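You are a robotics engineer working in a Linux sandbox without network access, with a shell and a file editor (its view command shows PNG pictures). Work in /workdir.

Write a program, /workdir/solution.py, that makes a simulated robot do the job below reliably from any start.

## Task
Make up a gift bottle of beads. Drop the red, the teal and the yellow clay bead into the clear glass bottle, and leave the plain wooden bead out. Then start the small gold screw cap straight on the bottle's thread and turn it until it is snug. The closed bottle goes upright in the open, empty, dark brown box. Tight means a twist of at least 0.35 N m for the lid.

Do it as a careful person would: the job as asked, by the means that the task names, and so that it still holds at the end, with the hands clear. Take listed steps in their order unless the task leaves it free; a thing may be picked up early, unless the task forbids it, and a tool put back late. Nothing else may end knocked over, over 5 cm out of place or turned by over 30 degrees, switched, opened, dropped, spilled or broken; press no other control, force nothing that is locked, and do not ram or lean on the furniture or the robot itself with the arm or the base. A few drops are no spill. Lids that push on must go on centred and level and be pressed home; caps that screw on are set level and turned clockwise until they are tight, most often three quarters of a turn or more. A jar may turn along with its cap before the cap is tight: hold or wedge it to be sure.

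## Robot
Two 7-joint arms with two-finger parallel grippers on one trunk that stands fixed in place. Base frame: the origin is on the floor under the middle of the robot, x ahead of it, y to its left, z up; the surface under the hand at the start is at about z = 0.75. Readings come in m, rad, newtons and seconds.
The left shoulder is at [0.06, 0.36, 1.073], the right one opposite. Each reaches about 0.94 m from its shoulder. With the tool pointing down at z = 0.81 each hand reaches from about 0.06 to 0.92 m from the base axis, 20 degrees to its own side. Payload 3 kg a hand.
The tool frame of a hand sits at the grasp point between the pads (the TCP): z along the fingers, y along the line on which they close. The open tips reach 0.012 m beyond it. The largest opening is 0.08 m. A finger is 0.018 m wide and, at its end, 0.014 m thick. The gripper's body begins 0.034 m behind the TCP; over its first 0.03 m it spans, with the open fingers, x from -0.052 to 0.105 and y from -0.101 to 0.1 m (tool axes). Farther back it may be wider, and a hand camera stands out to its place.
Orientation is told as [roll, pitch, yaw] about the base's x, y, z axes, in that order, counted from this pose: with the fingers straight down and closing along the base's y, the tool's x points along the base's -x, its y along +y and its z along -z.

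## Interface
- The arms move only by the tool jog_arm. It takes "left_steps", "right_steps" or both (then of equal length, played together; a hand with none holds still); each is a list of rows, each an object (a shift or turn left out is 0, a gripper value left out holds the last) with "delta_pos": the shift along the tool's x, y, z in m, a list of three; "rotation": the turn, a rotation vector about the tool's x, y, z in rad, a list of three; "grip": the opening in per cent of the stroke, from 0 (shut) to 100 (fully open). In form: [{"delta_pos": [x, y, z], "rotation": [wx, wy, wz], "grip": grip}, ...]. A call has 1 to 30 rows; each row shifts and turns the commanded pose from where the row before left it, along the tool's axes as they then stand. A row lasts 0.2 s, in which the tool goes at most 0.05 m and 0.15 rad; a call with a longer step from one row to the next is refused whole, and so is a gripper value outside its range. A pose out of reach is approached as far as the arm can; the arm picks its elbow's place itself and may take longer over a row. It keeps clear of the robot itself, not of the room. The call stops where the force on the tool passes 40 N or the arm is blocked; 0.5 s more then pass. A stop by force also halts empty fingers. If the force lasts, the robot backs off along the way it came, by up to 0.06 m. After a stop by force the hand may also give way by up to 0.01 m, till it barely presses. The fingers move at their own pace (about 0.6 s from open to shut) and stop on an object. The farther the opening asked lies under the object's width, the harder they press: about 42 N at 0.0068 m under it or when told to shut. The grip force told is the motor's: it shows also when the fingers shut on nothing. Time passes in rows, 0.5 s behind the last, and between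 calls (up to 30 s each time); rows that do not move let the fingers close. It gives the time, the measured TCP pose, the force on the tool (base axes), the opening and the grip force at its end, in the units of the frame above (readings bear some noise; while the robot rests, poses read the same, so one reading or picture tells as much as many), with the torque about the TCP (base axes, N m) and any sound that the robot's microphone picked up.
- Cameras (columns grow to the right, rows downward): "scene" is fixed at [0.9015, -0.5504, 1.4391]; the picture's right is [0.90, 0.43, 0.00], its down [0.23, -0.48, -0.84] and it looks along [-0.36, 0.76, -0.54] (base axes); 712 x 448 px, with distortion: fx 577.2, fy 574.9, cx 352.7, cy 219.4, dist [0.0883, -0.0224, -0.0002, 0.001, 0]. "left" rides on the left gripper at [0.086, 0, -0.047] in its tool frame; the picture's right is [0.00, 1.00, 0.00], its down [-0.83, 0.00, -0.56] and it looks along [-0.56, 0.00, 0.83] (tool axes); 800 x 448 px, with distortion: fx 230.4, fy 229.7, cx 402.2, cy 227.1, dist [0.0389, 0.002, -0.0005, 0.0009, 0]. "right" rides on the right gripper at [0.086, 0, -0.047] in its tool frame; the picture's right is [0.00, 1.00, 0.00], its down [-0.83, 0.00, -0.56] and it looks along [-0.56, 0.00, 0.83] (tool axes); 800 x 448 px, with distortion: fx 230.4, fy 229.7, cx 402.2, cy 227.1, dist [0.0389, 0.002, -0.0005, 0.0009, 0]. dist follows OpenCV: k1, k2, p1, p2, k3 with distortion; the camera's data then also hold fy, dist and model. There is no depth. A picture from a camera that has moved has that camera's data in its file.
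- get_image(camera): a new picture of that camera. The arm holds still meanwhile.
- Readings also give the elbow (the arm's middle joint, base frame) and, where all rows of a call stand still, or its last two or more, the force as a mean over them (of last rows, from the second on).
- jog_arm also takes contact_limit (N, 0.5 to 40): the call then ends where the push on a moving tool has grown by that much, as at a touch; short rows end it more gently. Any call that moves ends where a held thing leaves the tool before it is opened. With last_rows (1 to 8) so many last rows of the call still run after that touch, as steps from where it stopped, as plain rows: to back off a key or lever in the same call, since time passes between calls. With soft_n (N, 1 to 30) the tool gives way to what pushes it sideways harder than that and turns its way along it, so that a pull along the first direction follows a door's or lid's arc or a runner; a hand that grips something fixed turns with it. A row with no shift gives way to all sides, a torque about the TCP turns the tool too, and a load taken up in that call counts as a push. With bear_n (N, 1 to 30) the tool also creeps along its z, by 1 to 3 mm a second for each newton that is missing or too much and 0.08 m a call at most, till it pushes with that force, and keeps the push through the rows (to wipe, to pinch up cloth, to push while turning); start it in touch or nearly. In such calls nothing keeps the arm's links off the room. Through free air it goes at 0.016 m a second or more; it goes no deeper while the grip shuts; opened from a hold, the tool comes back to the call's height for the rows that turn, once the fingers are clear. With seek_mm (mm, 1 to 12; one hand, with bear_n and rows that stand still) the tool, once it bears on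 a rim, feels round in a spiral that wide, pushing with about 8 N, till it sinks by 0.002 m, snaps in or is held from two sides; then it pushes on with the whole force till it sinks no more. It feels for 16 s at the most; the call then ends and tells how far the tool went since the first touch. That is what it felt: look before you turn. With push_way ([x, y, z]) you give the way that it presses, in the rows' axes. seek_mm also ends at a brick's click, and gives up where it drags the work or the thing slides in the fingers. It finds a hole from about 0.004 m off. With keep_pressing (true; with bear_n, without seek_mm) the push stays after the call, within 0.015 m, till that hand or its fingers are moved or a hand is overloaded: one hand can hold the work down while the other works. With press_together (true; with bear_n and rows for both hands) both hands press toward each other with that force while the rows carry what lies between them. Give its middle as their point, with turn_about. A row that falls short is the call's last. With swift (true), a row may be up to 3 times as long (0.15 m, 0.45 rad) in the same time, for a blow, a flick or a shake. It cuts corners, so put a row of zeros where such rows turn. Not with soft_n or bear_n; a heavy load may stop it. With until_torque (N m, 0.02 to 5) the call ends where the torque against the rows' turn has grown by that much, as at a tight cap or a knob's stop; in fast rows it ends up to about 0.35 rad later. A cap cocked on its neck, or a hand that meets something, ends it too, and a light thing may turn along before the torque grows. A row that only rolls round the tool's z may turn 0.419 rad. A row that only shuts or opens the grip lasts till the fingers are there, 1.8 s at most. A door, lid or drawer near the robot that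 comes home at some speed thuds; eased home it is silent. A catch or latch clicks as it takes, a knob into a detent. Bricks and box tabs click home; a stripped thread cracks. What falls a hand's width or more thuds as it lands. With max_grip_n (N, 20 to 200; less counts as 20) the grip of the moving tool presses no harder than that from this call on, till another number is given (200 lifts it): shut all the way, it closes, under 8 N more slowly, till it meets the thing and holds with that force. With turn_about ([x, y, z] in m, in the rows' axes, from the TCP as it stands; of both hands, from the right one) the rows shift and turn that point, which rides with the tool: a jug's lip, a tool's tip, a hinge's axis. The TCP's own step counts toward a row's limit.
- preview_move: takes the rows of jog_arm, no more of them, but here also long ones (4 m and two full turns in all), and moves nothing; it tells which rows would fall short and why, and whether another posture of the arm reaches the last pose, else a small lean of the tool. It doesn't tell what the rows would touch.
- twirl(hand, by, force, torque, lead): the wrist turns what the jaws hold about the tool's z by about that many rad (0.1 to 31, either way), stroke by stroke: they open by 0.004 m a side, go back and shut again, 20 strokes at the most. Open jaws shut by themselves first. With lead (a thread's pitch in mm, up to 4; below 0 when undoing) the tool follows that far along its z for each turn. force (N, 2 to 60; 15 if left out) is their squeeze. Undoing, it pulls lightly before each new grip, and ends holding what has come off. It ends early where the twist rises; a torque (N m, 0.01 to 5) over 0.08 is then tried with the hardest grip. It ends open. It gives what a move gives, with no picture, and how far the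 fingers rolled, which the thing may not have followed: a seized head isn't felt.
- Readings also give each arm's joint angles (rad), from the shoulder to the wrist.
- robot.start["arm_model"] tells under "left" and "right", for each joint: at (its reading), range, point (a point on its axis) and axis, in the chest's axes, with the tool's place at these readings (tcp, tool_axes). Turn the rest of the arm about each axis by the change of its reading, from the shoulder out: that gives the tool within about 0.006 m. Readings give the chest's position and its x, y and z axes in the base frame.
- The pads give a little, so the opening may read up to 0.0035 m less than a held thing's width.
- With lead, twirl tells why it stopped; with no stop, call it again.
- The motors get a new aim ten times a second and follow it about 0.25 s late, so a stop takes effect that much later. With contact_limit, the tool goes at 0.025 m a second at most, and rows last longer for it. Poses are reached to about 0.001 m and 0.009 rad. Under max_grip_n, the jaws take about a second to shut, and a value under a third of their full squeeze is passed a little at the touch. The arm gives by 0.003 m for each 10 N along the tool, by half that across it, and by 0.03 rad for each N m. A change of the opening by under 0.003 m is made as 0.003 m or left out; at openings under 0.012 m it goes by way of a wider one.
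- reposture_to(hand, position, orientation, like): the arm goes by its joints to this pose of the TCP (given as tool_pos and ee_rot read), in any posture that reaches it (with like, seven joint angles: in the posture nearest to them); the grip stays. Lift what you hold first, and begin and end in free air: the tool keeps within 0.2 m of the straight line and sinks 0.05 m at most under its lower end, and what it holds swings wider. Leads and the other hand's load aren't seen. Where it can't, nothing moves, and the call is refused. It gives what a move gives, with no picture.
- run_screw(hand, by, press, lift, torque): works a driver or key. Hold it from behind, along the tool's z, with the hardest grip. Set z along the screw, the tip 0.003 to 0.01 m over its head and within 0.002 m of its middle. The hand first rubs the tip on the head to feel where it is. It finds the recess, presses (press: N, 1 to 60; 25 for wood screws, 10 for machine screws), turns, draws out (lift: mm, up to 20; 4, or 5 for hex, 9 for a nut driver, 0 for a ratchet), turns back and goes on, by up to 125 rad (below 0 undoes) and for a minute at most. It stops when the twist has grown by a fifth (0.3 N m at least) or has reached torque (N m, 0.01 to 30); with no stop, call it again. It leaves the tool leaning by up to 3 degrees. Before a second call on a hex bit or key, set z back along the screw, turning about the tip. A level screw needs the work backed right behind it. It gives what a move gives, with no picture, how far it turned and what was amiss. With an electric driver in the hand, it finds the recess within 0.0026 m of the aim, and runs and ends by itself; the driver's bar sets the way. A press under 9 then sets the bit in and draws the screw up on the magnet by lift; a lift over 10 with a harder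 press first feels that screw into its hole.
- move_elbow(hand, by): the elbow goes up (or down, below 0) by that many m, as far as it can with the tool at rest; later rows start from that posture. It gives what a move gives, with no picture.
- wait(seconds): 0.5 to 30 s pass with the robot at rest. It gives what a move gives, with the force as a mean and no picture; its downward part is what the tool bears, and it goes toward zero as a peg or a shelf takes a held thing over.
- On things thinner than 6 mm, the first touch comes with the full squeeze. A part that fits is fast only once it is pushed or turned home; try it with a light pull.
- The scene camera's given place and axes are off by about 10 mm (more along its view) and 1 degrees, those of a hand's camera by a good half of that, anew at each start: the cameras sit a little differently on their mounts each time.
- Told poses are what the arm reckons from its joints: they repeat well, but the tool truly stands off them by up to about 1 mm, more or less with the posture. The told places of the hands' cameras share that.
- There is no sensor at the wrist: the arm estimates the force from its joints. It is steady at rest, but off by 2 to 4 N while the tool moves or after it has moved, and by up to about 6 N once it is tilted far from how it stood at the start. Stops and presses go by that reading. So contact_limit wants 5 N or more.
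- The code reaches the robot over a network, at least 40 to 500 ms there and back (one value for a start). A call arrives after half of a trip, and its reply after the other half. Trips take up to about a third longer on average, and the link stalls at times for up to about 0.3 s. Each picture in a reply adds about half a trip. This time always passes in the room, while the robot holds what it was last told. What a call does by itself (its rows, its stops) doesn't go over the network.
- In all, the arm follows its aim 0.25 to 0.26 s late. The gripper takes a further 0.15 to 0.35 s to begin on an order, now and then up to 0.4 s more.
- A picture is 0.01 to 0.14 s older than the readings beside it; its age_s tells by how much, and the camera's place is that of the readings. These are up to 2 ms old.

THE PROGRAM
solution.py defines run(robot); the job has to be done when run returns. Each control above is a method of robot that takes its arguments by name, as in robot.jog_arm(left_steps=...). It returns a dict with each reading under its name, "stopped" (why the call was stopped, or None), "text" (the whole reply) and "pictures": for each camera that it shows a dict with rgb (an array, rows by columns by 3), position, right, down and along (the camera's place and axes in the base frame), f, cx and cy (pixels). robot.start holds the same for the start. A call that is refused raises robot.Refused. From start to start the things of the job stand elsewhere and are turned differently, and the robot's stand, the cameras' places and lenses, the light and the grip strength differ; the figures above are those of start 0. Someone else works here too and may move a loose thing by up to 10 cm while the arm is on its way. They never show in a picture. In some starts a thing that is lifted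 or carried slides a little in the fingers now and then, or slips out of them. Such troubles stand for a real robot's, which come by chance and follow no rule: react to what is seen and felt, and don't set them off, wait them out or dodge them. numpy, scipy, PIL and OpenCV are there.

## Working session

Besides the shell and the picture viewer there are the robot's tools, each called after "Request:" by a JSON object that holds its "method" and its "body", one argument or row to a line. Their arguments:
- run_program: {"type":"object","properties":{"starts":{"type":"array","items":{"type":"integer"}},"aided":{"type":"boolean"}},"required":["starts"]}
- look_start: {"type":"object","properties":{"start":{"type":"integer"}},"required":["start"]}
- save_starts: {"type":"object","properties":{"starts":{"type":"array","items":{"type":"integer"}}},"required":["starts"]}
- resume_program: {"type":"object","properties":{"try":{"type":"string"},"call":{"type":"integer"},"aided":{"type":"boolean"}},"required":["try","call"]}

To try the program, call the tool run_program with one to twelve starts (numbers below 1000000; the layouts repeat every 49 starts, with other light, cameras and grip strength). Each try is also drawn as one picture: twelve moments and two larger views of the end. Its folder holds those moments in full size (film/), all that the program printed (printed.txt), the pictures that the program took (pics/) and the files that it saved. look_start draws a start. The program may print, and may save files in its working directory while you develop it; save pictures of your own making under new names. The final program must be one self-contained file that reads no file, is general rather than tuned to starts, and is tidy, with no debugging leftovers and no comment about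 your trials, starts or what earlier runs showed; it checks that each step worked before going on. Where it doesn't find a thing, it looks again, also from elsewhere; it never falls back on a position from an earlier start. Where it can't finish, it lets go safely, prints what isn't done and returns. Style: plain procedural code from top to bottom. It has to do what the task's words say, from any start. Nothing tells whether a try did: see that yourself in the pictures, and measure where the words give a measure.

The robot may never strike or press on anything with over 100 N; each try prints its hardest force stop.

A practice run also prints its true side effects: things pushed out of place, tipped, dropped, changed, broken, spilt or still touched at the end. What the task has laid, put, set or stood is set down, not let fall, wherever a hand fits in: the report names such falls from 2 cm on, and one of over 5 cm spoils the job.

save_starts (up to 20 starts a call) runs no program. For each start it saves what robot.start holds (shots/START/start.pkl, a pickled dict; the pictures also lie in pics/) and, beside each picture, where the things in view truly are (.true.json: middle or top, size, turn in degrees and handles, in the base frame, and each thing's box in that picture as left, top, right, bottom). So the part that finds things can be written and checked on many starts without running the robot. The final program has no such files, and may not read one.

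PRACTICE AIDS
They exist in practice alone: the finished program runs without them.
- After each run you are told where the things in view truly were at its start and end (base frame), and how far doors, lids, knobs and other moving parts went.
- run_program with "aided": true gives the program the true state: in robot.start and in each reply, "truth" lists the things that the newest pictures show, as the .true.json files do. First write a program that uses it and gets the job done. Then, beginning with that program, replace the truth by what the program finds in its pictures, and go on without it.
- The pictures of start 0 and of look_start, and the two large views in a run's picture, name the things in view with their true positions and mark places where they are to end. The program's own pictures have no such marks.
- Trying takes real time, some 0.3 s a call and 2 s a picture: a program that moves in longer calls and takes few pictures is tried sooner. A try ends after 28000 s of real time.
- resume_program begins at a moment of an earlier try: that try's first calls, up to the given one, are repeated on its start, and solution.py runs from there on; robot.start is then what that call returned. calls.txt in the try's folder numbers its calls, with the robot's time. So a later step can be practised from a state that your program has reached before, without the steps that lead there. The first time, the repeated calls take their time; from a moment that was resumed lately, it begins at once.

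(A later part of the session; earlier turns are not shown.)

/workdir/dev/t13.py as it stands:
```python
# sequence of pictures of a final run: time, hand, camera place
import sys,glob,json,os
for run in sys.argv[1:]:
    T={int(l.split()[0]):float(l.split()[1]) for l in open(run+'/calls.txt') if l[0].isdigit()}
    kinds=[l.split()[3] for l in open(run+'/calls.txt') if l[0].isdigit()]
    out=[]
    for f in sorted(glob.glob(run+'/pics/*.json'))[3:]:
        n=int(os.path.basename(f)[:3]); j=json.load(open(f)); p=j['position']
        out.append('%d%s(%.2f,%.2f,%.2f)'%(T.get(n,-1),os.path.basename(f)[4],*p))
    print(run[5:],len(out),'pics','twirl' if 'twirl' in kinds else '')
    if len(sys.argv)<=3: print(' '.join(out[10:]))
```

Request:
{"method": "run_program", "body": {
  "starts": [311,312,313,314,315,316,317,318,319,320,321,322]
}}

```text
start 311: the program ran to its end; ended at 393 s after 217 calls; force stops 0; side effects: none; picture: runs/057_start311/film.png
truly, at the start (base frame, m): clay bead middle [0.583, -0.155, 0.758], turned -101.0 degrees; gift bottle middle [0.714, -0.111, 0.814], turned -164.0 degrees; clay bead middle [0.528, -0.307, 0.758], turned -142.0 degrees; clay bead middle [0.767, -0.222, 0.758], turned 111.0 degrees; kraft gift box inside top [0.557, 0.225, 0.752], turned 121.0 degrees; kraft gift box middle [0.557, 0.225, 0.765], turned 121.0 degrees; lid middle [0.67, 0.1, 0.758], turned 0.0 degrees; wood bead middle [0.59, -0.28, 0.758], turned 0.0 degrees
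truly, at the end (base frame, m): clay bead middle [0.562, 0.243, 0.764], turned 79.0 degrees; gift bottle middle [0.558, 0.225, 0.816], turned -165.0 degrees; clay bead middle [0.562, 0.221, 0.766], turned 33.0 degrees; clay bead middle [0.544, 0.233, 0.766], turned 60.0 degrees; kraft gift box inside top [0.557, 0.225, 0.752], turned 122.0 degrees; lid middle [0.558, 0.225, 0.875], turned 147.0 degrees; wood bead middle [0.59, -0.28, 0.758], turned 0.0 degrees; kraft gift box middle [0.557, 0.225, 0.765], turned 122.0 degrees
truly, parts that move: roller embosser plate slides from 0 (shut) to 250 (open) mm: 0 at the start, 0 to 0 on the way, 0 at the end; roller embosser folder turns from 0 (shut) to 110 (open) degrees: -0 at the start, -0 to -0 on the way, -0 at the end
done

start 312: the program ran to its end; ended at 348 s after 236 calls; force stops 0; side effects: none; picture: runs/057_start312/film.png
truly, at the start (base frame, m): clay bead middle [0.592, 0.189, 0.758], turned -97.0 degrees; gift bottle middle [0.757, -0.227, 0.814], turned -127.0 degrees; clay bead middle [0.734, -0.312, 0.758], turned 122.0 degrees; clay bead middle [0.623, -0.378, 0.758], turned 68.0 degrees; kraft gift box inside top [0.688, 0.398, 0.752], turned 51.0 degrees; wood bead middle [0.64, -0.33, 0.758], turned 0.0 degrees
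truly, at the end (base frame, m): clay bead middle [0.684, 0.401, 0.764], turned -80.0 degrees; gift bottle middle [0.689, 0.397, 0.816], turned -126.0 degrees; clay bead middle [0.707, 0.404, 0.766], turned -33.0 degrees; clay bead middle [0.685, 0.401, 0.782], turned 12.0 degrees; kraft gift box inside top [0.688, 0.398, 0.752], turned 51.0 degrees; lid middle [0.689, 0.397, 0.875], turned 85.0 degrees; wood bead middle [0.64, -0.33, 0.758], turned 0.0 degrees; kraft gift box middle [0.688, 0.398, 0.765], turned 51.0 degrees
truly, parts that move: roller embosser plate slides from 0 (shut) to 250 (open) mm: 0 at the start, 0 to 0 on the way, 0 at the end; roller embosser folder turns from 0 (shut) to 110 (open) degrees: -0 at the start, -0 to -0 on the way, -0 at the end
done

start 313: the program ran to its end; ended at 313 s after 207 calls; force stops 0; side effects: none; picture: runs/057_start313/film.png
truly, at the start (base frame, m): clay bead middle [0.757, -0.117, 0.758], turned 114.0 degrees; gift bottle middle [0.656, -0.158, 0.814], turned -4.0 degrees; clay bead middle [0.641, -0.308, 0.758], turned -99.0 degrees; clay bead middle [0.618, -0.474, 0.758], turned -81.0 degrees; kraft gift box inside top [0.643, 0.159, 0.752], turned 171.0 degrees; kraft gift box middle [0.643, 0.159, 0.765], turned 171.0 degrees; lid middle [0.67, 0.05, 0.758], turned 0.0 degrees; wood bead middle [0.59, -0.33, 0.758], turned 0.0 degrees; wooden plaque middle [0.815, 0.165, 0.756], turned -90.0 degrees; separated paint bottle middle [0.895, 0.2, 0.8], turned -90.0 degrees
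truly, at the end (base frame, m): clay bead middle [0.658, 0.167, 0.764], turned 46.0 degrees; gift bottle middle [0.642, 0.16, 0.816], turned -4.0 degrees; clay bead middle [0.633, 0.175, 0.766], turned -78.0 degrees; clay bead middle [0.653, 0.146, 0.766], turned -8.0 degrees; kraft gift box inside top [0.643, 0.159, 0.752], turned 171.0 degrees; wood bead middle [0.59, -0.33, 0.758], turned 0.0 degrees; lid middle [0.642, 0.16, 0.875], turned 86.0 degrees
truly, parts that move: glue gun trigger slides from 0 (shut) to 14 (open) mm: -0 at the start, -0 to -0 on the way, -0 at the end; roller embosser plate slides from 0 (shut) to 250 (open) mm: 0 at the start, 0 to 0 on the way, 0 at the end; roller embosser folder turns from 0 (shut) to 110 (open) degrees: -0 at the start, -0 to -0 on the way, -0 at the end; roller embosser roller bearing slides from 0 (shut) to 5 (open) mm: -0 at the start, -0 to -0 on the way, -0 at the end; roller embosser roller turns from 0 (shut) to 360 (open) degrees: -0 at the start, -0 to -0 on the way, -0 at the end
done

start 314: the program ran to its end; ended at 467 s after 249 calls; force stops 0; side effects: none; picture: runs/057_start314/film.png
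truly, at the start (base frame, m): clay bead middle [0.8, 0.016, 0.758], turned 105.0 degrees; gift bottle middle [0.601, -0.085, 0.814], turned 124.0 degrees; clay bead middle [0.544, -0.236, 0.758], turned 54.0 degrees; clay bead middle [0.756, -0.144, 0.758], turned -137.0 degrees; kraft gift box inside top [0.691, 0.187, 0.752], turned -91.0 degrees; kraft gift box middle [0.691, 0.187, 0.765], turned -91.0 degrees; lid middle [0.67, 0.0, 0.758], turned 0.0 degrees; wood bead middle [0.59, -0.38, 0.758], turned 0.0 degrees
truly, at the end (base frame, m): clay bead middle [0.701, 0.201, 0.764], turned 120.0 degrees; gift bottle middle [0.691, 0.191, 0.816], turned 124.0 degrees; clay bead middle [0.676, 0.199, 0.766], turned 82.0 degrees; clay bead middle [0.695, 0.173, 0.764], turned 10.0 degrees; kraft gift box inside top [0.691, 0.187, 0.752], turned -91.0 degrees; wood bead middle [0.59, -0.38, 0.758], turned 0.0 degrees; lid middle [0.691, 0.191, 0.875], turned -67.0 degrees
truly, parts that move: paint shaker power switch turns from -7 (shut) to 7 (open) degrees: -7 at the start, -7 to -7 on the way, -7 at the end; glue gun base power switch turns from -7 (shut) to 7 (open) degrees: -7 at the start, -7 to -7 on the way, -7 at the end; glue gun trigger slides from 0 (shut) to 14 (open) mm: -0 at the start, -0 to -0 on the way, -0 at the end; resin lamp start button slides from 0 (shut) to 2 (open) mm: -0 at the start, -0 to -0 on the way, -0 at the end
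done

start 315: the program ran to its end; ended at 405 s after 251 calls; force stops 0; side effects: none; picture: runs/057_start315/film.png
truly, at the start (base frame, m): clay bead middle [0.61, 0.233, 0.758], turned 12.0 degrees; gift bottle middle [0.745, -0.05, 0.814], turned -175.0 degrees; clay bead middle [0.584, -0.219, 0.758], turned -161.0 degrees; clay bead middle [0.677, -0.203, 0.758], turned 115.0 degrees; kraft gift box inside top [0.65, 0.425, 0.752], turned 151.0 degrees; wood bead middle [0.64, -0.28, 0.758], turned 0.0 degrees; kraft gift box middle [0.65, 0.425, 0.765], turned 151.0 degrees
truly, at the end (base frame, m): clay bead middle [0.665, 0.43, 0.764], turned 32.0 degrees; gift bottle middle [0.651, 0.425, 0.816], turned -174.0 degrees; clay bead middle [0.635, 0.415, 0.766], turned 21.0 degrees; clay bead middle [0.64, 0.439, 0.766], turned -62.0 degrees; kraft gift box inside top [0.65, 0.425, 0.752], turned 151.0 degrees; lid middle [0.651, 0.425, 0.875], turned 158.0 degrees; kraft gift box middle [0.65, 0.425, 0.765], turned 151.0 degrees; wood bead middle [0.64, -0.28, 0.758], turned 0.0 degrees
done

start 316: the program ran to its end; ended at 355 s after 208 calls; force stops 0; side effects: none; picture: runs/057_start316/film.png
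truly, at the start (base frame, m): clay bead middle [0.706, -0.11, 0.758], turned -178.0 degrees; gift bottle middle [0.785, -0.2, 0.814], turned 141.0 degrees; clay bead middle [0.782, -0.063, 0.758], turned 36.0 degrees; clay bead middle [0.614, -0.298, 0.758], turned -155.0 degrees; kraft gift box inside top [0.729, 0.38, 0.752], turned -111.0 degrees; wood bead middle [0.64, -0.38, 0.758], turned 0.0 degrees; lid middle [0.72, 0.0, 0.758], turned 0.0 degrees
truly, at the end (base frame, m): clay bead middle [0.74, 0.394, 0.766], turned -88.0 degrees; gift bottle middle [0.731, 0.379, 0.816], turned 140.0 degrees; clay bead middle [0.722, 0.365, 0.766], turned -21.0 degrees; clay bead middle [0.747, 0.371, 0.766], turned 145.0 degrees; kraft gift box inside top [0.729, 0.38, 0.752], turned -111.0 degrees; lid middle [0.731, 0.379, 0.875], turned -63.0 degrees; wood bead middle [0.64, -0.38, 0.758], turned 0.0 degrees; kraft gift box middle [0.729, 0.38, 0.765], turned -111.0 degrees
done

start 317: the program ran to its end; ended at 408 s after 218 calls; force stops 0; side effects: none; picture: runs/057_start317/film.png
truly, at the start (base frame, m): clay bead middle [0.671, -0.148, 0.758], turned -2.0 degrees; gift bottle middle [0.783, -0.26, 0.814], turned -6.0 degrees; clay bead middle [0.803, -0.198, 0.758], turned 105.0 degrees; clay bead middle [0.684, -0.284, 0.758], turned 26.0 degrees; kraft gift box inside top [0.682, 0.192, 0.752], turned 85.0 degrees; wood bead middle [0.64, -0.28, 0.758], turned 0.0 degrees
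truly, at the end (base frame, m): clay bead middle [0.688, 0.194, 0.764], turned -79.0 degrees; gift bottle middle [0.683, 0.194, 0.816], turned -1.0 degrees; clay bead middle [0.679, 0.213, 0.766], turned 10.0 degrees; clay bead middle [0.673, 0.179, 0.766], turned 65.0 degrees; kraft gift box inside top [0.682, 0.192, 0.752], turned 85.0 degrees; lid middle [0.683, 0.194, 0.875], turned -178.0 degrees; wood bead middle [0.64, -0.28, 0.758], turned 0.0 degrees
truly, parts that move: roller embosser plate slides from 0 (shut) to 250 (open) mm: 0 at the start, 0 to 0 on the way, 0 at the end; roller embosser folder turns from 0 (shut) to 110 (open) degrees: -0 at the start, -0 to -0 on the way, -0 at the end
done

start 318: the program ran to its end; ended at 356 s after 225 calls; force stops 0; side effects: none; picture: runs/057_start318/film.png
truly, at the start (base frame, m): clay bead middle [0.698, -0.062, 0.758], turned -27.0 degrees; gift bottle middle [0.628, -0.122, 0.814], turned 179.0 degrees; clay bead middle [0.617, -0.346, 0.758], turned 93.0 degrees; clay bead middle [0.646, -0.448, 0.758], turned -173.0 degrees; kraft gift box inside top [0.663, 0.142, 0.752], turned 62.0 degrees
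truly, at the end (base frame, m): clay bead middle [0.647, 0.131, 0.764], turned 31.0 degrees; gift bottle middle [0.662, 0.141, 0.816], turned 178.0 degrees; clay bead middle [0.659, 0.159, 0.766], turned 4.0 degrees; clay bead middle [0.668, 0.14, 0.766], turned -88.0 degrees; kraft gift box inside top [0.663, 0.142, 0.752], turned 62.0 degrees; wood bead middle [0.64, -0.38, 0.758], turned 0.0 degrees; lid middle [0.662, 0.141, 0.875], turned 84.0 degrees
truly, parts that move: roller embosser folder turns from 0 (shut) to 110 (open) degrees: -0 at the start, -0 to -0 on the way, -0 at the end; roller embosser plate slides from 0 (shut) to 250 (open) mm: 0 at the start, 0 to 0 on the way, 0 at the end
done

start 319: the program ran to its end; ended at 346 s after 235 calls; force stops 0; side effects: none; picture: runs/057_start319/film.png
truly, at the start (base frame, m): clay bead middle [0.552, 0.08, 0.758], turned 170.0 degrees; gift bottle middle [0.669, -0.238, 0.814], turned 70.0 degrees; clay bead middle [0.736, -0.293, 0.758], turned 103.0 degrees; clay bead middle [0.638, -0.404, 0.758], turned 62.0 degrees; kraft gift box inside top [0.795, 0.009, 0.752], turned 23.0 degrees; lid middle [0.67, 0.05, 0.758], turned 0.0 degrees; wooden plaque middle [0.815, 0.165, 0.756], turned -90.0 degrees; separated paint bottle middle [0.895, 0.2, 0.8], turned -90.0 degrees; wood bead middle [0.59, -0.33, 0.758], turned 0.0 degrees; kraft gift box middle [0.795, 0.009, 0.765], turned 23.0 degrees
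truly, at the end (base frame, m): clay bead middle [0.798, 0.024, 0.766], turned -163.0 degrees; gift bottle middle [0.794, 0.006, 0.816], turned 69.0 degrees; clay bead middle [0.779, -0.004, 0.764], turned -113.0 degrees; clay bead middle [0.809, 0.007, 0.766], turned -159.0 degrees; kraft gift box inside top [0.795, 0.009, 0.752], turned 23.0 degrees; wood bead middle [0.59, -0.33, 0.758], turned 0.0 degrees
truly, parts that move: glue gun trigger slides from 0 (shut) to 14 (open) mm: -0 at the start, -0 to -0 on the way, -0 at the end; roller embosser folder turns from 0 (shut) to 110 (open) degrees: -0 at the start, -0 to -0 on the way, -0 at the end; roller embosser plate slides from 0 (shut) to 250 (open) mm: 0 at the start, 0 to 0 on the way, 0 at the end
done

start 320: the program ran to its end; ended at 433 s after 284 calls; force stops 0; side effects: none; picture: runs/057_start320/film.png
truly, at the start (base frame, m): clay bead middle [0.752, 0.114, 0.758], turned -19.0 degrees; gift bottle middle [0.785, -0.041, 0.814], turned -48.0 degrees; clay bead middle [0.572, -0.099, 0.758], turned 28.0 degrees; clay bead middle [0.782, -0.298, 0.758], turned 122.0 degrees; kraft gift box inside top [0.733, 0.347, 0.752], turned 118.0 degrees; wood bead middle [0.64, -0.33, 0.758], turned 0.0 degrees
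truly, at the end (base frame, m): clay bead middle [0.728, 0.36, 0.766], turned -160.0 degrees; gift bottle middle [0.734, 0.346, 0.816], turned -51.0 degrees; clay bead middle [0.747, 0.333, 0.764], turned 126.0 degrees; clay bead middle [0.749, 0.355, 0.766], turned 78.0 degrees; kraft gift box inside top [0.733, 0.347, 0.752], turned 118.0 degrees; lid middle [0.734, 0.346, 0.875], turned 84.0 degrees; wood bead middle [0.64, -0.33, 0.758], turned 0.0 degrees; kraft gift box middle [0.733, 0.347, 0.765], turned 118.0 degrees
truly, parts that move: glue gun base power switch turns from -7 (shut) to 7 (open) degrees: -7 at the start, -7 to -7 on the way, -7 at the end; roller embosser plate slides from 0 (shut) to 250 (open) mm: 0 at the start, 0 to 0 on the way, 0 at the end; resin lamp start button slides from 0 (shut) to 2 (open) mm: -0 at the start, -0 to -0 on the way, -0 at the end
done

start 321: the program ran to its end; ended at 422 s after 244 calls; force stops 0; side effects: none; picture: runs/057_start321/film.png
truly, at the start (base frame, m): clay bead middle [0.565, 0.165, 0.758], turned 128.0 degrees; gift bottle middle [0.653, -0.125, 0.814], turned 90.0 degrees; clay bead middle [0.709, 0.001, 0.758], turned -143.0 degrees; clay bead middle [0.531, -0.43, 0.758], turned 43.0 degrees; kraft gift box inside top [0.653, 0.397, 0.752], turned -74.0 degrees; lid middle [0.67, 0.05, 0.758], turned 0.0 degrees; kraft gift box middle [0.653, 0.397, 0.765], turned -74.0 degrees
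truly, at the end (base frame, m): clay bead middle [0.637, 0.406, 0.764], turned 141.0 degrees; gift bottle middle [0.654, 0.397, 0.816], turned 89.0 degrees; clay bead middle [0.644, 0.382, 0.764], turned 110.0 degrees; clay bead middle [0.66, 0.402, 0.764], turned 45.0 degrees; kraft gift box inside top [0.653, 0.397, 0.752], turned -74.0 degrees; lid middle [0.654, 0.397, 0.875], turned 165.0 degrees; wood bead middle [0.59, -0.33, 0.758], turned 0.0 degrees; kraft gift box middle [0.653, 0.397, 0.765], turned -74.0 degrees
truly, parts that move: glue gun trigger slides from 0 (shut) to 14 (open) mm: -0 at the start, -0 to -0 on the way, -0 at the end; glue gun base power switch turns from -7 (shut) to 7 (open) degrees: -7 at the start, -7 to -7 on the way, -7 at the end; roller embosser folder turns from 0 (shut) to 110 (open) degrees: -0 at the start, -0 to -0 on the way, -0 at the end; roller embosser plate slides from 0 (shut) to 250 (open) mm: 0 at the start, 0 to 0 on the way, 0 at the end
done

start 322: the program ran to its end; ended at 420 s after 277 calls; force stops 0; side effects: none; picture: runs/057_start322/film.png
truly, at the start (base frame, m): clay bead middle [0.625, -0.244, 0.758], turned 97.0 degrees; gift bottle middle [0.63, -0.088, 0.814], turned 94.0 degrees; clay bead middle [0.563, -0.121, 0.758], turned -171.0 degrees; clay bead middle [0.578, -0.193, 0.758], turned 83.0 degrees; kraft gift box inside top [0.611, 0.126, 0.752], turned -108.0 degrees; kraft gift box middle [0.611, 0.126, 0.765], turned -108.0 degrees; lid middle [0.67, 0.0, 0.758], turned 0.0 degrees; wooden plaque middle [0.815, 0.115, 0.756], turned -90.0 degrees; separated paint bottle middle [0.895, 0.15, 0.8], turned -90.0 degrees; wood bead middle [0.59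, -0.38, 0.758], turned 0.0 degrees; separated paint bottle middle [0.94, 0.2, 0.8], turned -90.0 degrees; filled resin mould middle [0.82, 0.37, 0.758], turned -90.0 degrees
truly, at the end (base frame, m): clay bead middle [0.617, 0.134, 0.764], turned 87.0 degrees; gift bottle middle [0.612, 0.127, 0.816], turned 95.0 degrees; clay bead middle [0.602, 0.111, 0.766], turned 171.0 degrees; clay bead middle [0.623, 0.114, 0.764], turned -36.0 degrees; kraft gift box inside top [0.611, 0.126, 0.752], turned -108.0 degrees; wood bead middle [0.59, -0.38, 0.758], turned 0.0 degrees; lid middle [0.612, 0.127, 0.875], turned 85.0 degrees
truly, parts that move: paint shaker power switch turns from -7 (shut) to 7 (open) degrees: -7 at the start, -7 to -7 on the way, -7 at the end
done
```

```bash
cd /workdir; python dev/t13.py runs/057_start3*; ls runs/057_start319/film | tail -4; python - <<'E'
from PIL import Image
import glob
f=sorted(glob.glob('/workdir/runs/057_start319/pics/*.png'))[-1]; print(f)
Image.open(f).save('/workdir/dev/v319.png')
E
```

```text
057_start311 35 pics 
057_start312 33 pics 
057_start313 33 pics 
057_start314 35 pics 
057_start315 33 pics 
057_start316 34 pics 
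057_start317 34 pics 
057_start318 33 pics 
057_start319 33 pics 
057_start320 40 pics 
057_start321 33 pics 
057_start322 39 pics 
08_207s.png
09_250s.png
10_310s.png
11_346s.png
/workdir/runs/057_start319/pics/265_left.png
```

View /workdir/dev/v319.png

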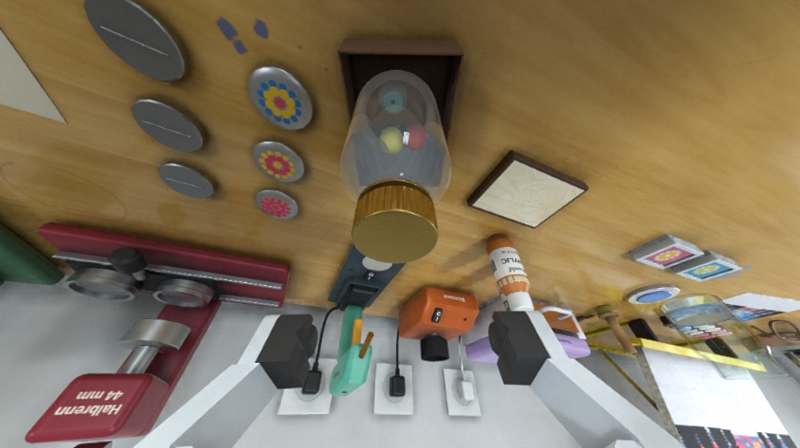

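Request:
{"method": "run_program", "body": {
  "starts": [372,373,374,375,376,377,378,379,380,381,382,383]
}}

```text
start 372: the program ran to its end; ended at 348 s after 211 calls; force stops 0; side effects: none; picture: runs/058_start372/film.png
truly, at the start (base frame, m): clay bead middle [0.527, -0.166, 0.758], turned -168.0 degrees; gift bottle middle [0.677, -0.27, 0.814], turned -163.0 degrees; clay bead middle [0.601, -0.148, 0.758], turned 11.0 degrees; clay bead middle [0.579, -0.369, 0.758], turned 52.0 degrees; kraft gift box inside top [0.858, 0.298, 0.752], turned -93.0 degrees; wood bead middle [0.59, -0.33, 0.758], turned 0.0 degrees; lid middle [0.67, 0.05, 0.758], turned 0.0 degrees
truly, at the end (base frame, m): clay bead middle [0.866, 0.311, 0.764], turned 142.0 degrees; gift bottle middle [0.858, 0.3, 0.816], turned -163.0 degrees; clay bead middle [0.855, 0.287, 0.764], turned -125.0 degrees; clay bead middle [0.843, 0.302, 0.766], turned 44.0 degrees; kraft gift box inside top [0.858, 0.298, 0.752], turned -93.0 degrees; wood bead middle [0.59, -0.33, 0.758], turned 0.0 degrees
truly, parts that move: glue gun trigger slides from 0 (shut) to 14 (open) mm: -0 at the start, -0 to -0 on the way, -0 at the end; roller embosser folder turns from 0 (shut) to 110 (open) degrees: -0 at the start, -0 to -0 on the way, -0 at the end; roller embosser plate slides from 0 (shut) to 250 (open) mm: 0 at the start, 0 to 0 on the way, 0 at the end; resin lamp start button slides from 0 (shut) to 2 (open) mm: -0 at the start, -0 to -0 on the way, -0 at the end; paint shaker power switch turns from -7 (shut) to 7 (open) degrees: -7 at the start, -7 to -7 on the way, -7 at the end; resin lamp tray slides from 0 (shut) to 115 (open) mm: 0 at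 the start, 0 to 0 on the way, 0 at the end; paint shaker cup slides from 0 (shut) to 3 (open) mm: -0 at the start, -0 to -0 on the way, -0 at the end; resin lamp power switch turns from -7 (shut) to 7 (open) degrees: -7 at the start, -7 to -7 on the way, -7 at the end
done

start 373: the program ran to its end; ended at 353 s after 204 calls; force stops 0; side effects: none; picture: runs/058_start373/film.png
truly, at the start (base frame, m): clay bead middle [0.657, -0.123, 0.758], turned -131.0 degrees; gift bottle middle [0.62, 0.037, 0.814], turned 145.0 degrees; clay bead middle [0.78, -0.149, 0.758], turned 159.0 degrees; clay bead middle [0.705, -0.191, 0.758], turned -83.0 degrees; kraft gift box inside top [0.633, 0.223, 0.752], turned -97.0 degrees; kraft gift box middle [0.633, 0.223, 0.765], turned -97.0 degrees; wood bead middle [0.64, -0.38, 0.758], turned 0.0 degrees; lid middle [0.72, 0.0, 0.758], turned 0.0 degrees
truly, at the end (base frame, m): clay bead middle [0.618, 0.216, 0.764], turned -158.0 degrees; gift bottle middle [0.634, 0.224, 0.816], turned 144.0 degrees; clay bead middle [0.625, 0.239, 0.766], turned 34.0 degrees; clay bead middle [0.64, 0.208, 0.764], turned -179.0 degrees; kraft gift box inside top [0.633, 0.223, 0.752], turned -97.0 degrees; lid middle [0.634, 0.224, 0.875], turned -65.0 degrees; wood bead middle [0.64, -0.38, 0.758], turned 0.0 degrees; kraft gift box middle [0.633, 0.223, 0.765], turned -97.0 degrees
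done

start 374: the program ran to its end; ended at 380 s after 261 calls; force stops 0; side effects: none; picture: runs/058_start374/film.png
truly, at the start (base frame, m): clay bead middle [0.717, 0.074, 0.758], turned 82.0 degrees; gift bottle middle [0.558, 0.109, 0.814], turned -47.0 degrees; clay bead middle [0.746, -0.135, 0.758], turned -168.0 degrees; clay bead middle [0.766, -0.181, 0.758], turned -10.0 degrees; kraft gift box inside top [0.675, 0.331, 0.752], turned 174.0 degrees; wood bead middle [0.59, -0.28, 0.758], turned 0.0 degrees; kraft gift box middle [0.675, 0.331, 0.765], turned 174.0 degrees
truly, at the end (base frame, m): clay bead middle [0.658, 0.324, 0.764], turned 111.0 degrees; gift bottle middle [0.671, 0.332, 0.816], turned -47.0 degrees; clay bead middle [0.664, 0.344, 0.764], turned 55.0 degrees; clay bead middle [0.681, 0.319, 0.766], turned -89.0 degrees; kraft gift box inside top [0.675, 0.331, 0.752], turned 174.0 degrees; lid middle [0.671, 0.332, 0.875], turned 161.0 degrees; wood bead middle [0.59, -0.28, 0.758], turned 0.0 degrees; kraft gift box middle [0.675, 0.331, 0.765], turned 174.0 degrees
truly, parts that move: resin lamp start button slides from 0 (shut) to 2 (open) mm: -0 at the start, -0 to -0 on the way, -0 at the end; paint shaker power switch turns from -7 (shut) to 7 (open) degrees: -7 at the start, -7 to -7 on the way, -7 at the end
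done

start 375: the program ran to its end; ended at 317 s after 201 calls; force stops 0; side effects: none; picture: runs/058_start375/film.png
truly, at the start (base frame, m): clay bead middle [0.786, -0.15, 0.758], turned 177.0 degrees; gift bottle middle [0.631, -0.088, 0.814], turned 119.0 degrees; clay bead middle [0.786, -0.371, 0.758], turned 142.0 degrees; clay bead middle [0.62, -0.393, 0.758], turned -38.0 degrees; kraft gift box inside top [0.617, 0.324, 0.752], turned 84.0 degrees; wood bead middle [0.64, -0.33, 0.758], turned 0.0 degrees; lid middle [0.72, 0.05, 0.758], turned 0.0 degrees; kraft gift box middle [0.617, 0.324, 0.765], turned 84.0 degrees; gift tag middle [0.88, -0.395, 0.751], turned -90.0 degrees
truly, at the end (base frame, m): clay bead middle [0.613, 0.344, 0.764], turned -174.0 degrees; gift bottle middle [0.617, 0.326, 0.816], turned 119.0 degrees; clay bead middle [0.604, 0.322, 0.766], turned -118.0 degrees; clay bead middle [0.634, 0.332, 0.766], turned -165.0 degrees; kraft gift box inside top [0.617, 0.324, 0.752], turned 84.0 degrees; lid middle [0.617, 0.326, 0.875], turned 90.0 degrees; kraft gift box middle [0.617, 0.324, 0.765], turned 84.0 degrees; wood bead middle [0.64, -0.33, 0.758], turned 0.0 degrees
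truly, parts that move: roller embosser folder turns from 0 (shut) to 110 (open) degrees: -0 at the start, -0 to -0 on the way, -0 at the end; roller embosser plate slides from 0 (shut) to 250 (open) mm: 0 at the start, 0 to 0 on the way, 0 at the end
done

start 376: the program ran to its end; ended at 355 s after 230 calls; force stops 0; side effects: none; picture: runs/058_start376/film.png
truly, at the start (base frame, m): clay bead middle [0.805, 0.071, 0.758], turned -111.0 degrees; gift bottle middle [0.61, -0.223, 0.814], turned 68.0 degrees; clay bead middle [0.521, -0.364, 0.758], turned -32.0 degrees; clay bead middle [0.733, -0.168, 0.758], turned -8.0 degrees; kraft gift box inside top [0.584, 0.193, 0.752], turned -130.0 degrees; kraft gift box middle [0.584, 0.193, 0.765], turned -130.0 degrees; lid middle [0.67, 0.05, 0.758], turned 0.0 degrees; wooden plaque middle [0.815, 0.165, 0.756], turned -90.0 degrees; separated paint bottle middle [0.895, 0.2, 0.8], turned -90.0 degrees; separated paint bottle middle [0.94, 0.25, 0.8], turned -90.0 degrees; filled resin mould middle [0.82, 0.42, 0.758], turned -90.0 degrees; wooden rosette middle [0.91, 0.04, 0.754], turned -90.0 degrees
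truly, at the end (base frame, m): clay bead middle [0.585, 0.175, 0.766], turned 91.0 degrees; gift bottle middle [0.583, 0.192, 0.816], turned 56.0 degrees; clay bead middle [0.597, 0.197, 0.764], turned 56.0 degrees; clay bead middle [0.571, 0.192, 0.766], turned -156.0 degrees; kraft gift box inside top [0.584, 0.193, 0.752], turned -130.0 degrees; lid middle [0.583, 0.192, 0.875], turned 161.0 degrees; wood bead middle [0.59, -0.33, 0.758], turned 0.0 degrees; kraft gift box middle [0.584, 0.193, 0.765], turned -130.0 degrees
truly, parts that move: glue gun trigger slides from 0 (shut) to 14 (open) mm: -0 at the start, -0 to -0 on the way, -0 at the end; glue gun base power switch turns from -7 (shut) to 7 (open) degrees: -7 at the start, -7 to -7 on the way, -7 at the end; roller embosser plate slides from 0 (shut) to 250 (open) mm: 0 at the start, 0 to 0 on the way, 0 at the end; roller embosser folder turns from 0 (shut) to 110 (open) degrees: -0 at the start, -0 to -0 on the way, -0 at the end
done

start 377: the program ran to its end; ended at 415 s after 242 calls; force stops 0; side effects: none; picture: runs/058_start377/film.png
truly, at the start (base frame, m): clay bead middle [0.59, -0.102, 0.758], turned -93.0 degrees; gift bottle middle [0.747, -0.024, 0.814], turned 90.0 degrees; clay bead middle [0.605, -0.24, 0.758], turned 144.0 degrees; clay bead middle [0.65, -0.142, 0.758], turned -108.0 degrees; kraft gift box inside top [0.692, 0.382, 0.752], turned 4.0 degrees; kraft gift box middle [0.692, 0.382, 0.765], turned 4.0 degrees; wood bead middle [0.59, -0.33, 0.758], turned 0.0 degrees
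truly, at the end (base frame, m): clay bead middle [0.701, 0.371, 0.764], turned -134.0 degrees; gift bottle middle [0.692, 0.383, 0.816], turned 93.0 degrees; clay bead middle [0.677, 0.394, 0.766], turned -59.0 degrees; clay bead middle [0.709, 0.39, 0.766], turned -38.0 degrees; kraft gift box inside top [0.692, 0.382, 0.752], turned 4.0 degrees; lid middle [0.692, 0.383, 0.875], turned -135.0 degrees; wood bead middle [0.59, -0.33, 0.758], turned 0.0 degrees; kraft gift box middle [0.692, 0.382, 0.765], turned 4.0 degrees
truly, parts that move: glue gun trigger slides from 0 (shut) to 14 (open) mm: -0 at the start, -0 to -0 on the way, -0 at the end; resin lamp start button slides from 0 (shut) to 2 (open) mm: -0 at the start, -0 to -0 on the way, -0 at the end
done

start 378: the program ran to its end; ended at 445 s after 222 calls; force stops 0; side effects: none; picture: runs/058_start378/film.png
truly, at the start (base frame, m): clay bead middle [0.583, 0.207, 0.758], turned 88.0 degrees; gift bottle middle [0.613, -0.078, 0.814], turned -169.0 degrees; clay bead middle [0.757, -0.274, 0.758], turned -98.0 degrees; clay bead middle [0.588, -0.174, 0.758], turned -147.0 degrees; kraft gift box inside top [0.685, 0.278, 0.752], turned -140.0 degrees; lid middle [0.67, 0.05, 0.758], turned 0.0 degrees; kraft gift box middle [0.685, 0.278, 0.765], turned -140.0 degrees; wood bead middle [0.59, -0.33, 0.758], turned 0.0 degrees; wooden plaque middle [0.815, 0.165, 0.756], turned -90.0 degrees
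truly, at the end (base frame, m): clay bead middle [0.68, 0.283, 0.764], turned 104.0 degrees; gift bottle middle [0.685, 0.278, 0.816], turned -169.0 degrees; clay bead middle [0.701, 0.285, 0.766], turned 62.0 degrees; clay bead middle [0.68, 0.261, 0.764], turned -168.0 degrees; kraft gift box inside top [0.685, 0.278, 0.752], turned -140.0 degrees; lid middle [0.685, 0.278, 0.875], turned -122.0 degrees; wood bead middle [0.59, -0.33, 0.758], turned 0.0 degrees; kraft gift box middle [0.685, 0.278, 0.765], turned -140.0 degrees
truly, parts that move: glue gun trigger slides from 0 (shut) to 14 (open) mm: -0 at the start, -0 to -0 on the way, -0 at the end; roller embosser plate slides from 0 (shut) to 250 (open) mm: 0 at the start, 0 to 0 on the way, 0 at the end; resin lamp start button slides from 0 (shut) to 2 (open) mm: -0 at the start, -0 to -0 on the way, -0 at the end; paint shaker power switch turns from -7 (shut) to 7 (open) degrees: -7 at the start, -7 to -7 on the way, -7 at the end
done

start 379: the program ran to its end; ended at 432 s after 284 calls; force stops 0; side effects: none; picture: runs/058_start379/film.png
truly, at the start (base frame, m): clay bead middle [0.612, -0.204, 0.758], turned -22.0 degrees; gift bottle middle [0.762, -0.201, 0.814], turned 113.0 degrees; clay bead middle [0.64, -0.005, 0.758], turned -164.0 degrees; clay bead middle [0.773, -0.301, 0.758], turned 25.0 degrees; kraft gift box inside top [0.607, 0.106, 0.752], turned 99.0 degrees; kraft gift box middle [0.607, 0.106, 0.765], turned 99.0 degrees; wood bead middle [0.64, -0.38, 0.758], turned 0.0 degrees
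truly, at the end (base frame, m): clay bead middle [0.591, 0.114, 0.764], turned -37.0 degrees; gift bottle middle [0.607, 0.105, 0.816], turned 111.0 degrees; clay bead middle [0.611, 0.089, 0.766], turned 53.0 degrees; clay bead middle [0.61, 0.124, 0.766], turned -27.0 degrees; kraft gift box inside top [0.607, 0.106, 0.752], turned 99.0 degrees; wood bead middle [0.64, -0.38, 0.758], turned 0.0 degrees; lid middle [0.607, 0.105, 0.875], turned 15.0 degrees
done

start 380: the program ran to its end; ended at 335 s after 216 calls; force stops 0; side effects: none; picture: runs/058_start380/film.png
truly, at the start (base frame, m): clay bead middle [0.69, 0.176, 0.758], turned 178.0 degrees; gift bottle middle [0.543, -0.124, 0.814], turned -17.0 degrees; clay bead middle [0.656, -0.06, 0.758], turned -95.0 degrees; clay bead middle [0.657, -0.369, 0.758], turned 124.0 degrees; kraft gift box inside top [0.591, 0.162, 0.752], turned 82.0 degrees; kraft gift box middle [0.591, 0.162, 0.765], turned 82.0 degrees; wood bead middle [0.59, -0.33, 0.758], turned 0.0 degrees
truly, at the end (base frame, m): clay bead middle [0.611, 0.158, 0.764], turned 175.0 degrees; gift bottle middle [0.594, 0.165, 0.816], turned -19.0 degrees; clay bead middle [0.591, 0.178, 0.766], turned 63.0 degrees; clay bead middle [0.593, 0.147, 0.766], turned -101.0 degrees; kraft gift box inside top [0.591, 0.162, 0.752], turned 82.0 degrees; lid middle [0.594, 0.165, 0.875], turned 77.0 degrees; wood bead middle [0.59, -0.33, 0.758], turned 0.0 degrees; kraft gift box middle [0.591, 0.162, 0.765], turned 82.0 degrees
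truly, parts that move: glue gun trigger slides from 0 (shut) to 14 (open) mm: -0 at the start, -0 to -0 on the way, -0 at the end; glue gun base power switch turns from -7 (shut) to 7 (open) degrees: -7 at the start, -7 to -7 on the way, -7 at the end; roller embosser folder turns from 0 (shut) to 110 (open) degrees: -0 at the start, -0 to -0 on the way, -0 at the end; roller embosser plate slides from 0 (shut) to 250 (open) mm: 0 at the start, 0 to 0 on the way, 0 at the end
done

start 381: the program ran to its end; ended at 391 s after 218 calls; force stops 0; side effects: none; picture: runs/058_start381/film.png
truly, at the start (base frame, m): clay bead middle [0.535, 0.008, 0.758], turned 1.0 degrees; gift bottle middle [0.621, -0.05, 0.814], turned -165.0 degrees; clay bead middle [0.726, -0.162, 0.758], turned -84.0 degrees; clay bead middle [0.748, -0.342, 0.758], turned -33.0 degrees; kraft gift box inside top [0.661, 0.275, 0.752], turned -60.0 degrees; wood bead middle [0.59, -0.33, 0.758], turned 0.0 degrees; lid middle [0.67, 0.05, 0.758], turned 0.0 degrees; kraft gift box middle [0.661, 0.275, 0.765], turned -60.0 degrees
truly, at the end (base frame, m): clay bead middle [0.651, 0.261, 0.766], turned -67.0 degrees; gift bottle middle [0.661, 0.276, 0.816], turned -166.0 degrees; clay bead middle [0.646, 0.284, 0.766], turned -71.0 degrees; clay bead middle [0.671, 0.281, 0.764], turned 39.0 degrees; kraft gift box inside top [0.661, 0.275, 0.752], turned -60.0 degrees; lid middle [0.661, 0.276, 0.875], turned 87.0 degrees; wood bead middle [0.59, -0.33, 0.758], turned 0.0 degrees; kraft gift box middle [0.661, 0.275, 0.765], turned -60.0 degrees
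truly, parts that move: glue gun trigger slides from 0 (shut) to 14 (open) mm: -0 at the start, -0 to -0 on the way, -0 at the end; roller embosser plate slides from 0 (shut) to 250 (open) mm: 0 at the start, 0 to 0 on the way, 0 at the end; roller embosser folder turns from 0 (shut) to 110 (open) degrees: -0 at the start, -0 to -0 on the way, -0 at the end
done

start 382: the program ran to its end; ended at 346 s after 216 calls; force stops 0; side effects: none; picture: runs/058_start382/film.png
truly, at the start (base frame, m): clay bead middle [0.566, 0.178, 0.758], turned -118.0 degrees; gift bottle middle [0.624, -0.091, 0.814], turned -160.0 degrees; clay bead middle [0.584, -0.295, 0.758], turned -51.0 degrees; clay bead middle [0.701, -0.275, 0.758], turned 155.0 degrees; kraft gift box inside top [0.664, 0.295, 0.752], turned -48.0 degrees; kraft gift box middle [0.664, 0.295, 0.765], turned -48.0 degrees; lid middle [0.67, 0.05, 0.758], turned 0.0 degrees; wooden plaque middle [0.815, 0.165, 0.756], turned -90.0 degrees
truly, at the end (base frame, m): clay bead middle [0.68, 0.29, 0.766], turned 8.0 degrees; gift bottle middle [0.664, 0.297, 0.816], turned -161.0 degrees; clay bead middle [0.662, 0.314, 0.764], turned 113.0 degrees; clay bead middle [0.657, 0.286, 0.764], turned -16.0 degrees; kraft gift box inside top [0.664, 0.295, 0.752], turned -48.0 degrees; lid middle [0.664, 0.297, 0.875], turned -153.0 degrees; wood bead middle [0.59, -0.33, 0.758], turned 0.0 degrees; kraft gift box middle [0.664, 0.295, 0.765], turned -48.0 degrees
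truly, parts that move: glue gun trigger slides from 0 (shut) to 14 (open) mm: -0 at the start, -0 to -0 on the way, -0 at the end; resin lamp start button slides from 0 (shut) to 2 (open) mm: -0 at the start, -0 to -0 on the way, -0 at the end
done

start 383: the program ran to its end; ended at 483 s after 246 calls; force stops 0; side effects: none; picture: runs/058_start383/film.png
truly, at the start (base frame, m): clay bead middle [0.557, -0.182, 0.758], turned -120.0 degrees; gift bottle middle [0.735, -0.169, 0.814], turned -76.0 degrees; clay bead middle [0.637, -0.098, 0.758], turned 147.0 degrees; clay bead middle [0.749, -0.397, 0.758], turned 30.0 degrees; kraft gift box inside top [0.572, 0.336, 0.752], turned 27.0 degrees; wood bead middle [0.59, -0.38, 0.758], turned 0.0 degrees; lid middle [0.67, 0.0, 0.758], turned 0.0 degrees; kraft gift box middle [0.572, 0.336, 0.765], turned 27.0 degrees; wooden plaque middle [0.815, 0.115, 0.756], turned -90.0 degrees; separated paint bottle middle [0.895, 0.15, 0.8], turned -90.0 degrees
truly, at the end (base frame, m): clay bead middle [0.585, 0.345, 0.766], turned -154.0 degrees; gift bottle middle [0.571, 0.334, 0.816], turned -77.0 degrees; clay bead middle [0.58, 0.321, 0.764], turned -169.0 degrees; clay bead middle [0.56, 0.325, 0.766], turned 25.0 degrees; kraft gift box inside top [0.572, 0.336, 0.752], turned 27.0 degrees; lid middle [0.571, 0.334, 0.875], turned -152.0 degrees; kraft gift box middle [0.572, 0.336, 0.765], turned 27.0 degrees; wood bead middle [0.59, -0.38, 0.758], turned 0.0 degrees
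truly, parts that move: paint shaker power switch turns from -7 (shut) to 7 (open) degrees: -7 at the start, -7 to -7 on the way, -7 at the end; roller embosser plate slides from 0 (shut) to 250 (open) mm: 0 at the start, 0 to 0 on the way, 0 at the end; roller embosser folder turns from 0 (shut) to 110 (open) degrees: -0 at the start, -0 to -0 on the way, -0 at the end; resin lamp start button slides from 0 (shut) to 2 (open) mm: -0 at the start, -0 to -0 on the way, -0 at the end; resin lamp tray slides from 0 (shut) to 115 (open) mm: 0 at the start, 0 to 0 on the way, 0 at the end
done
```

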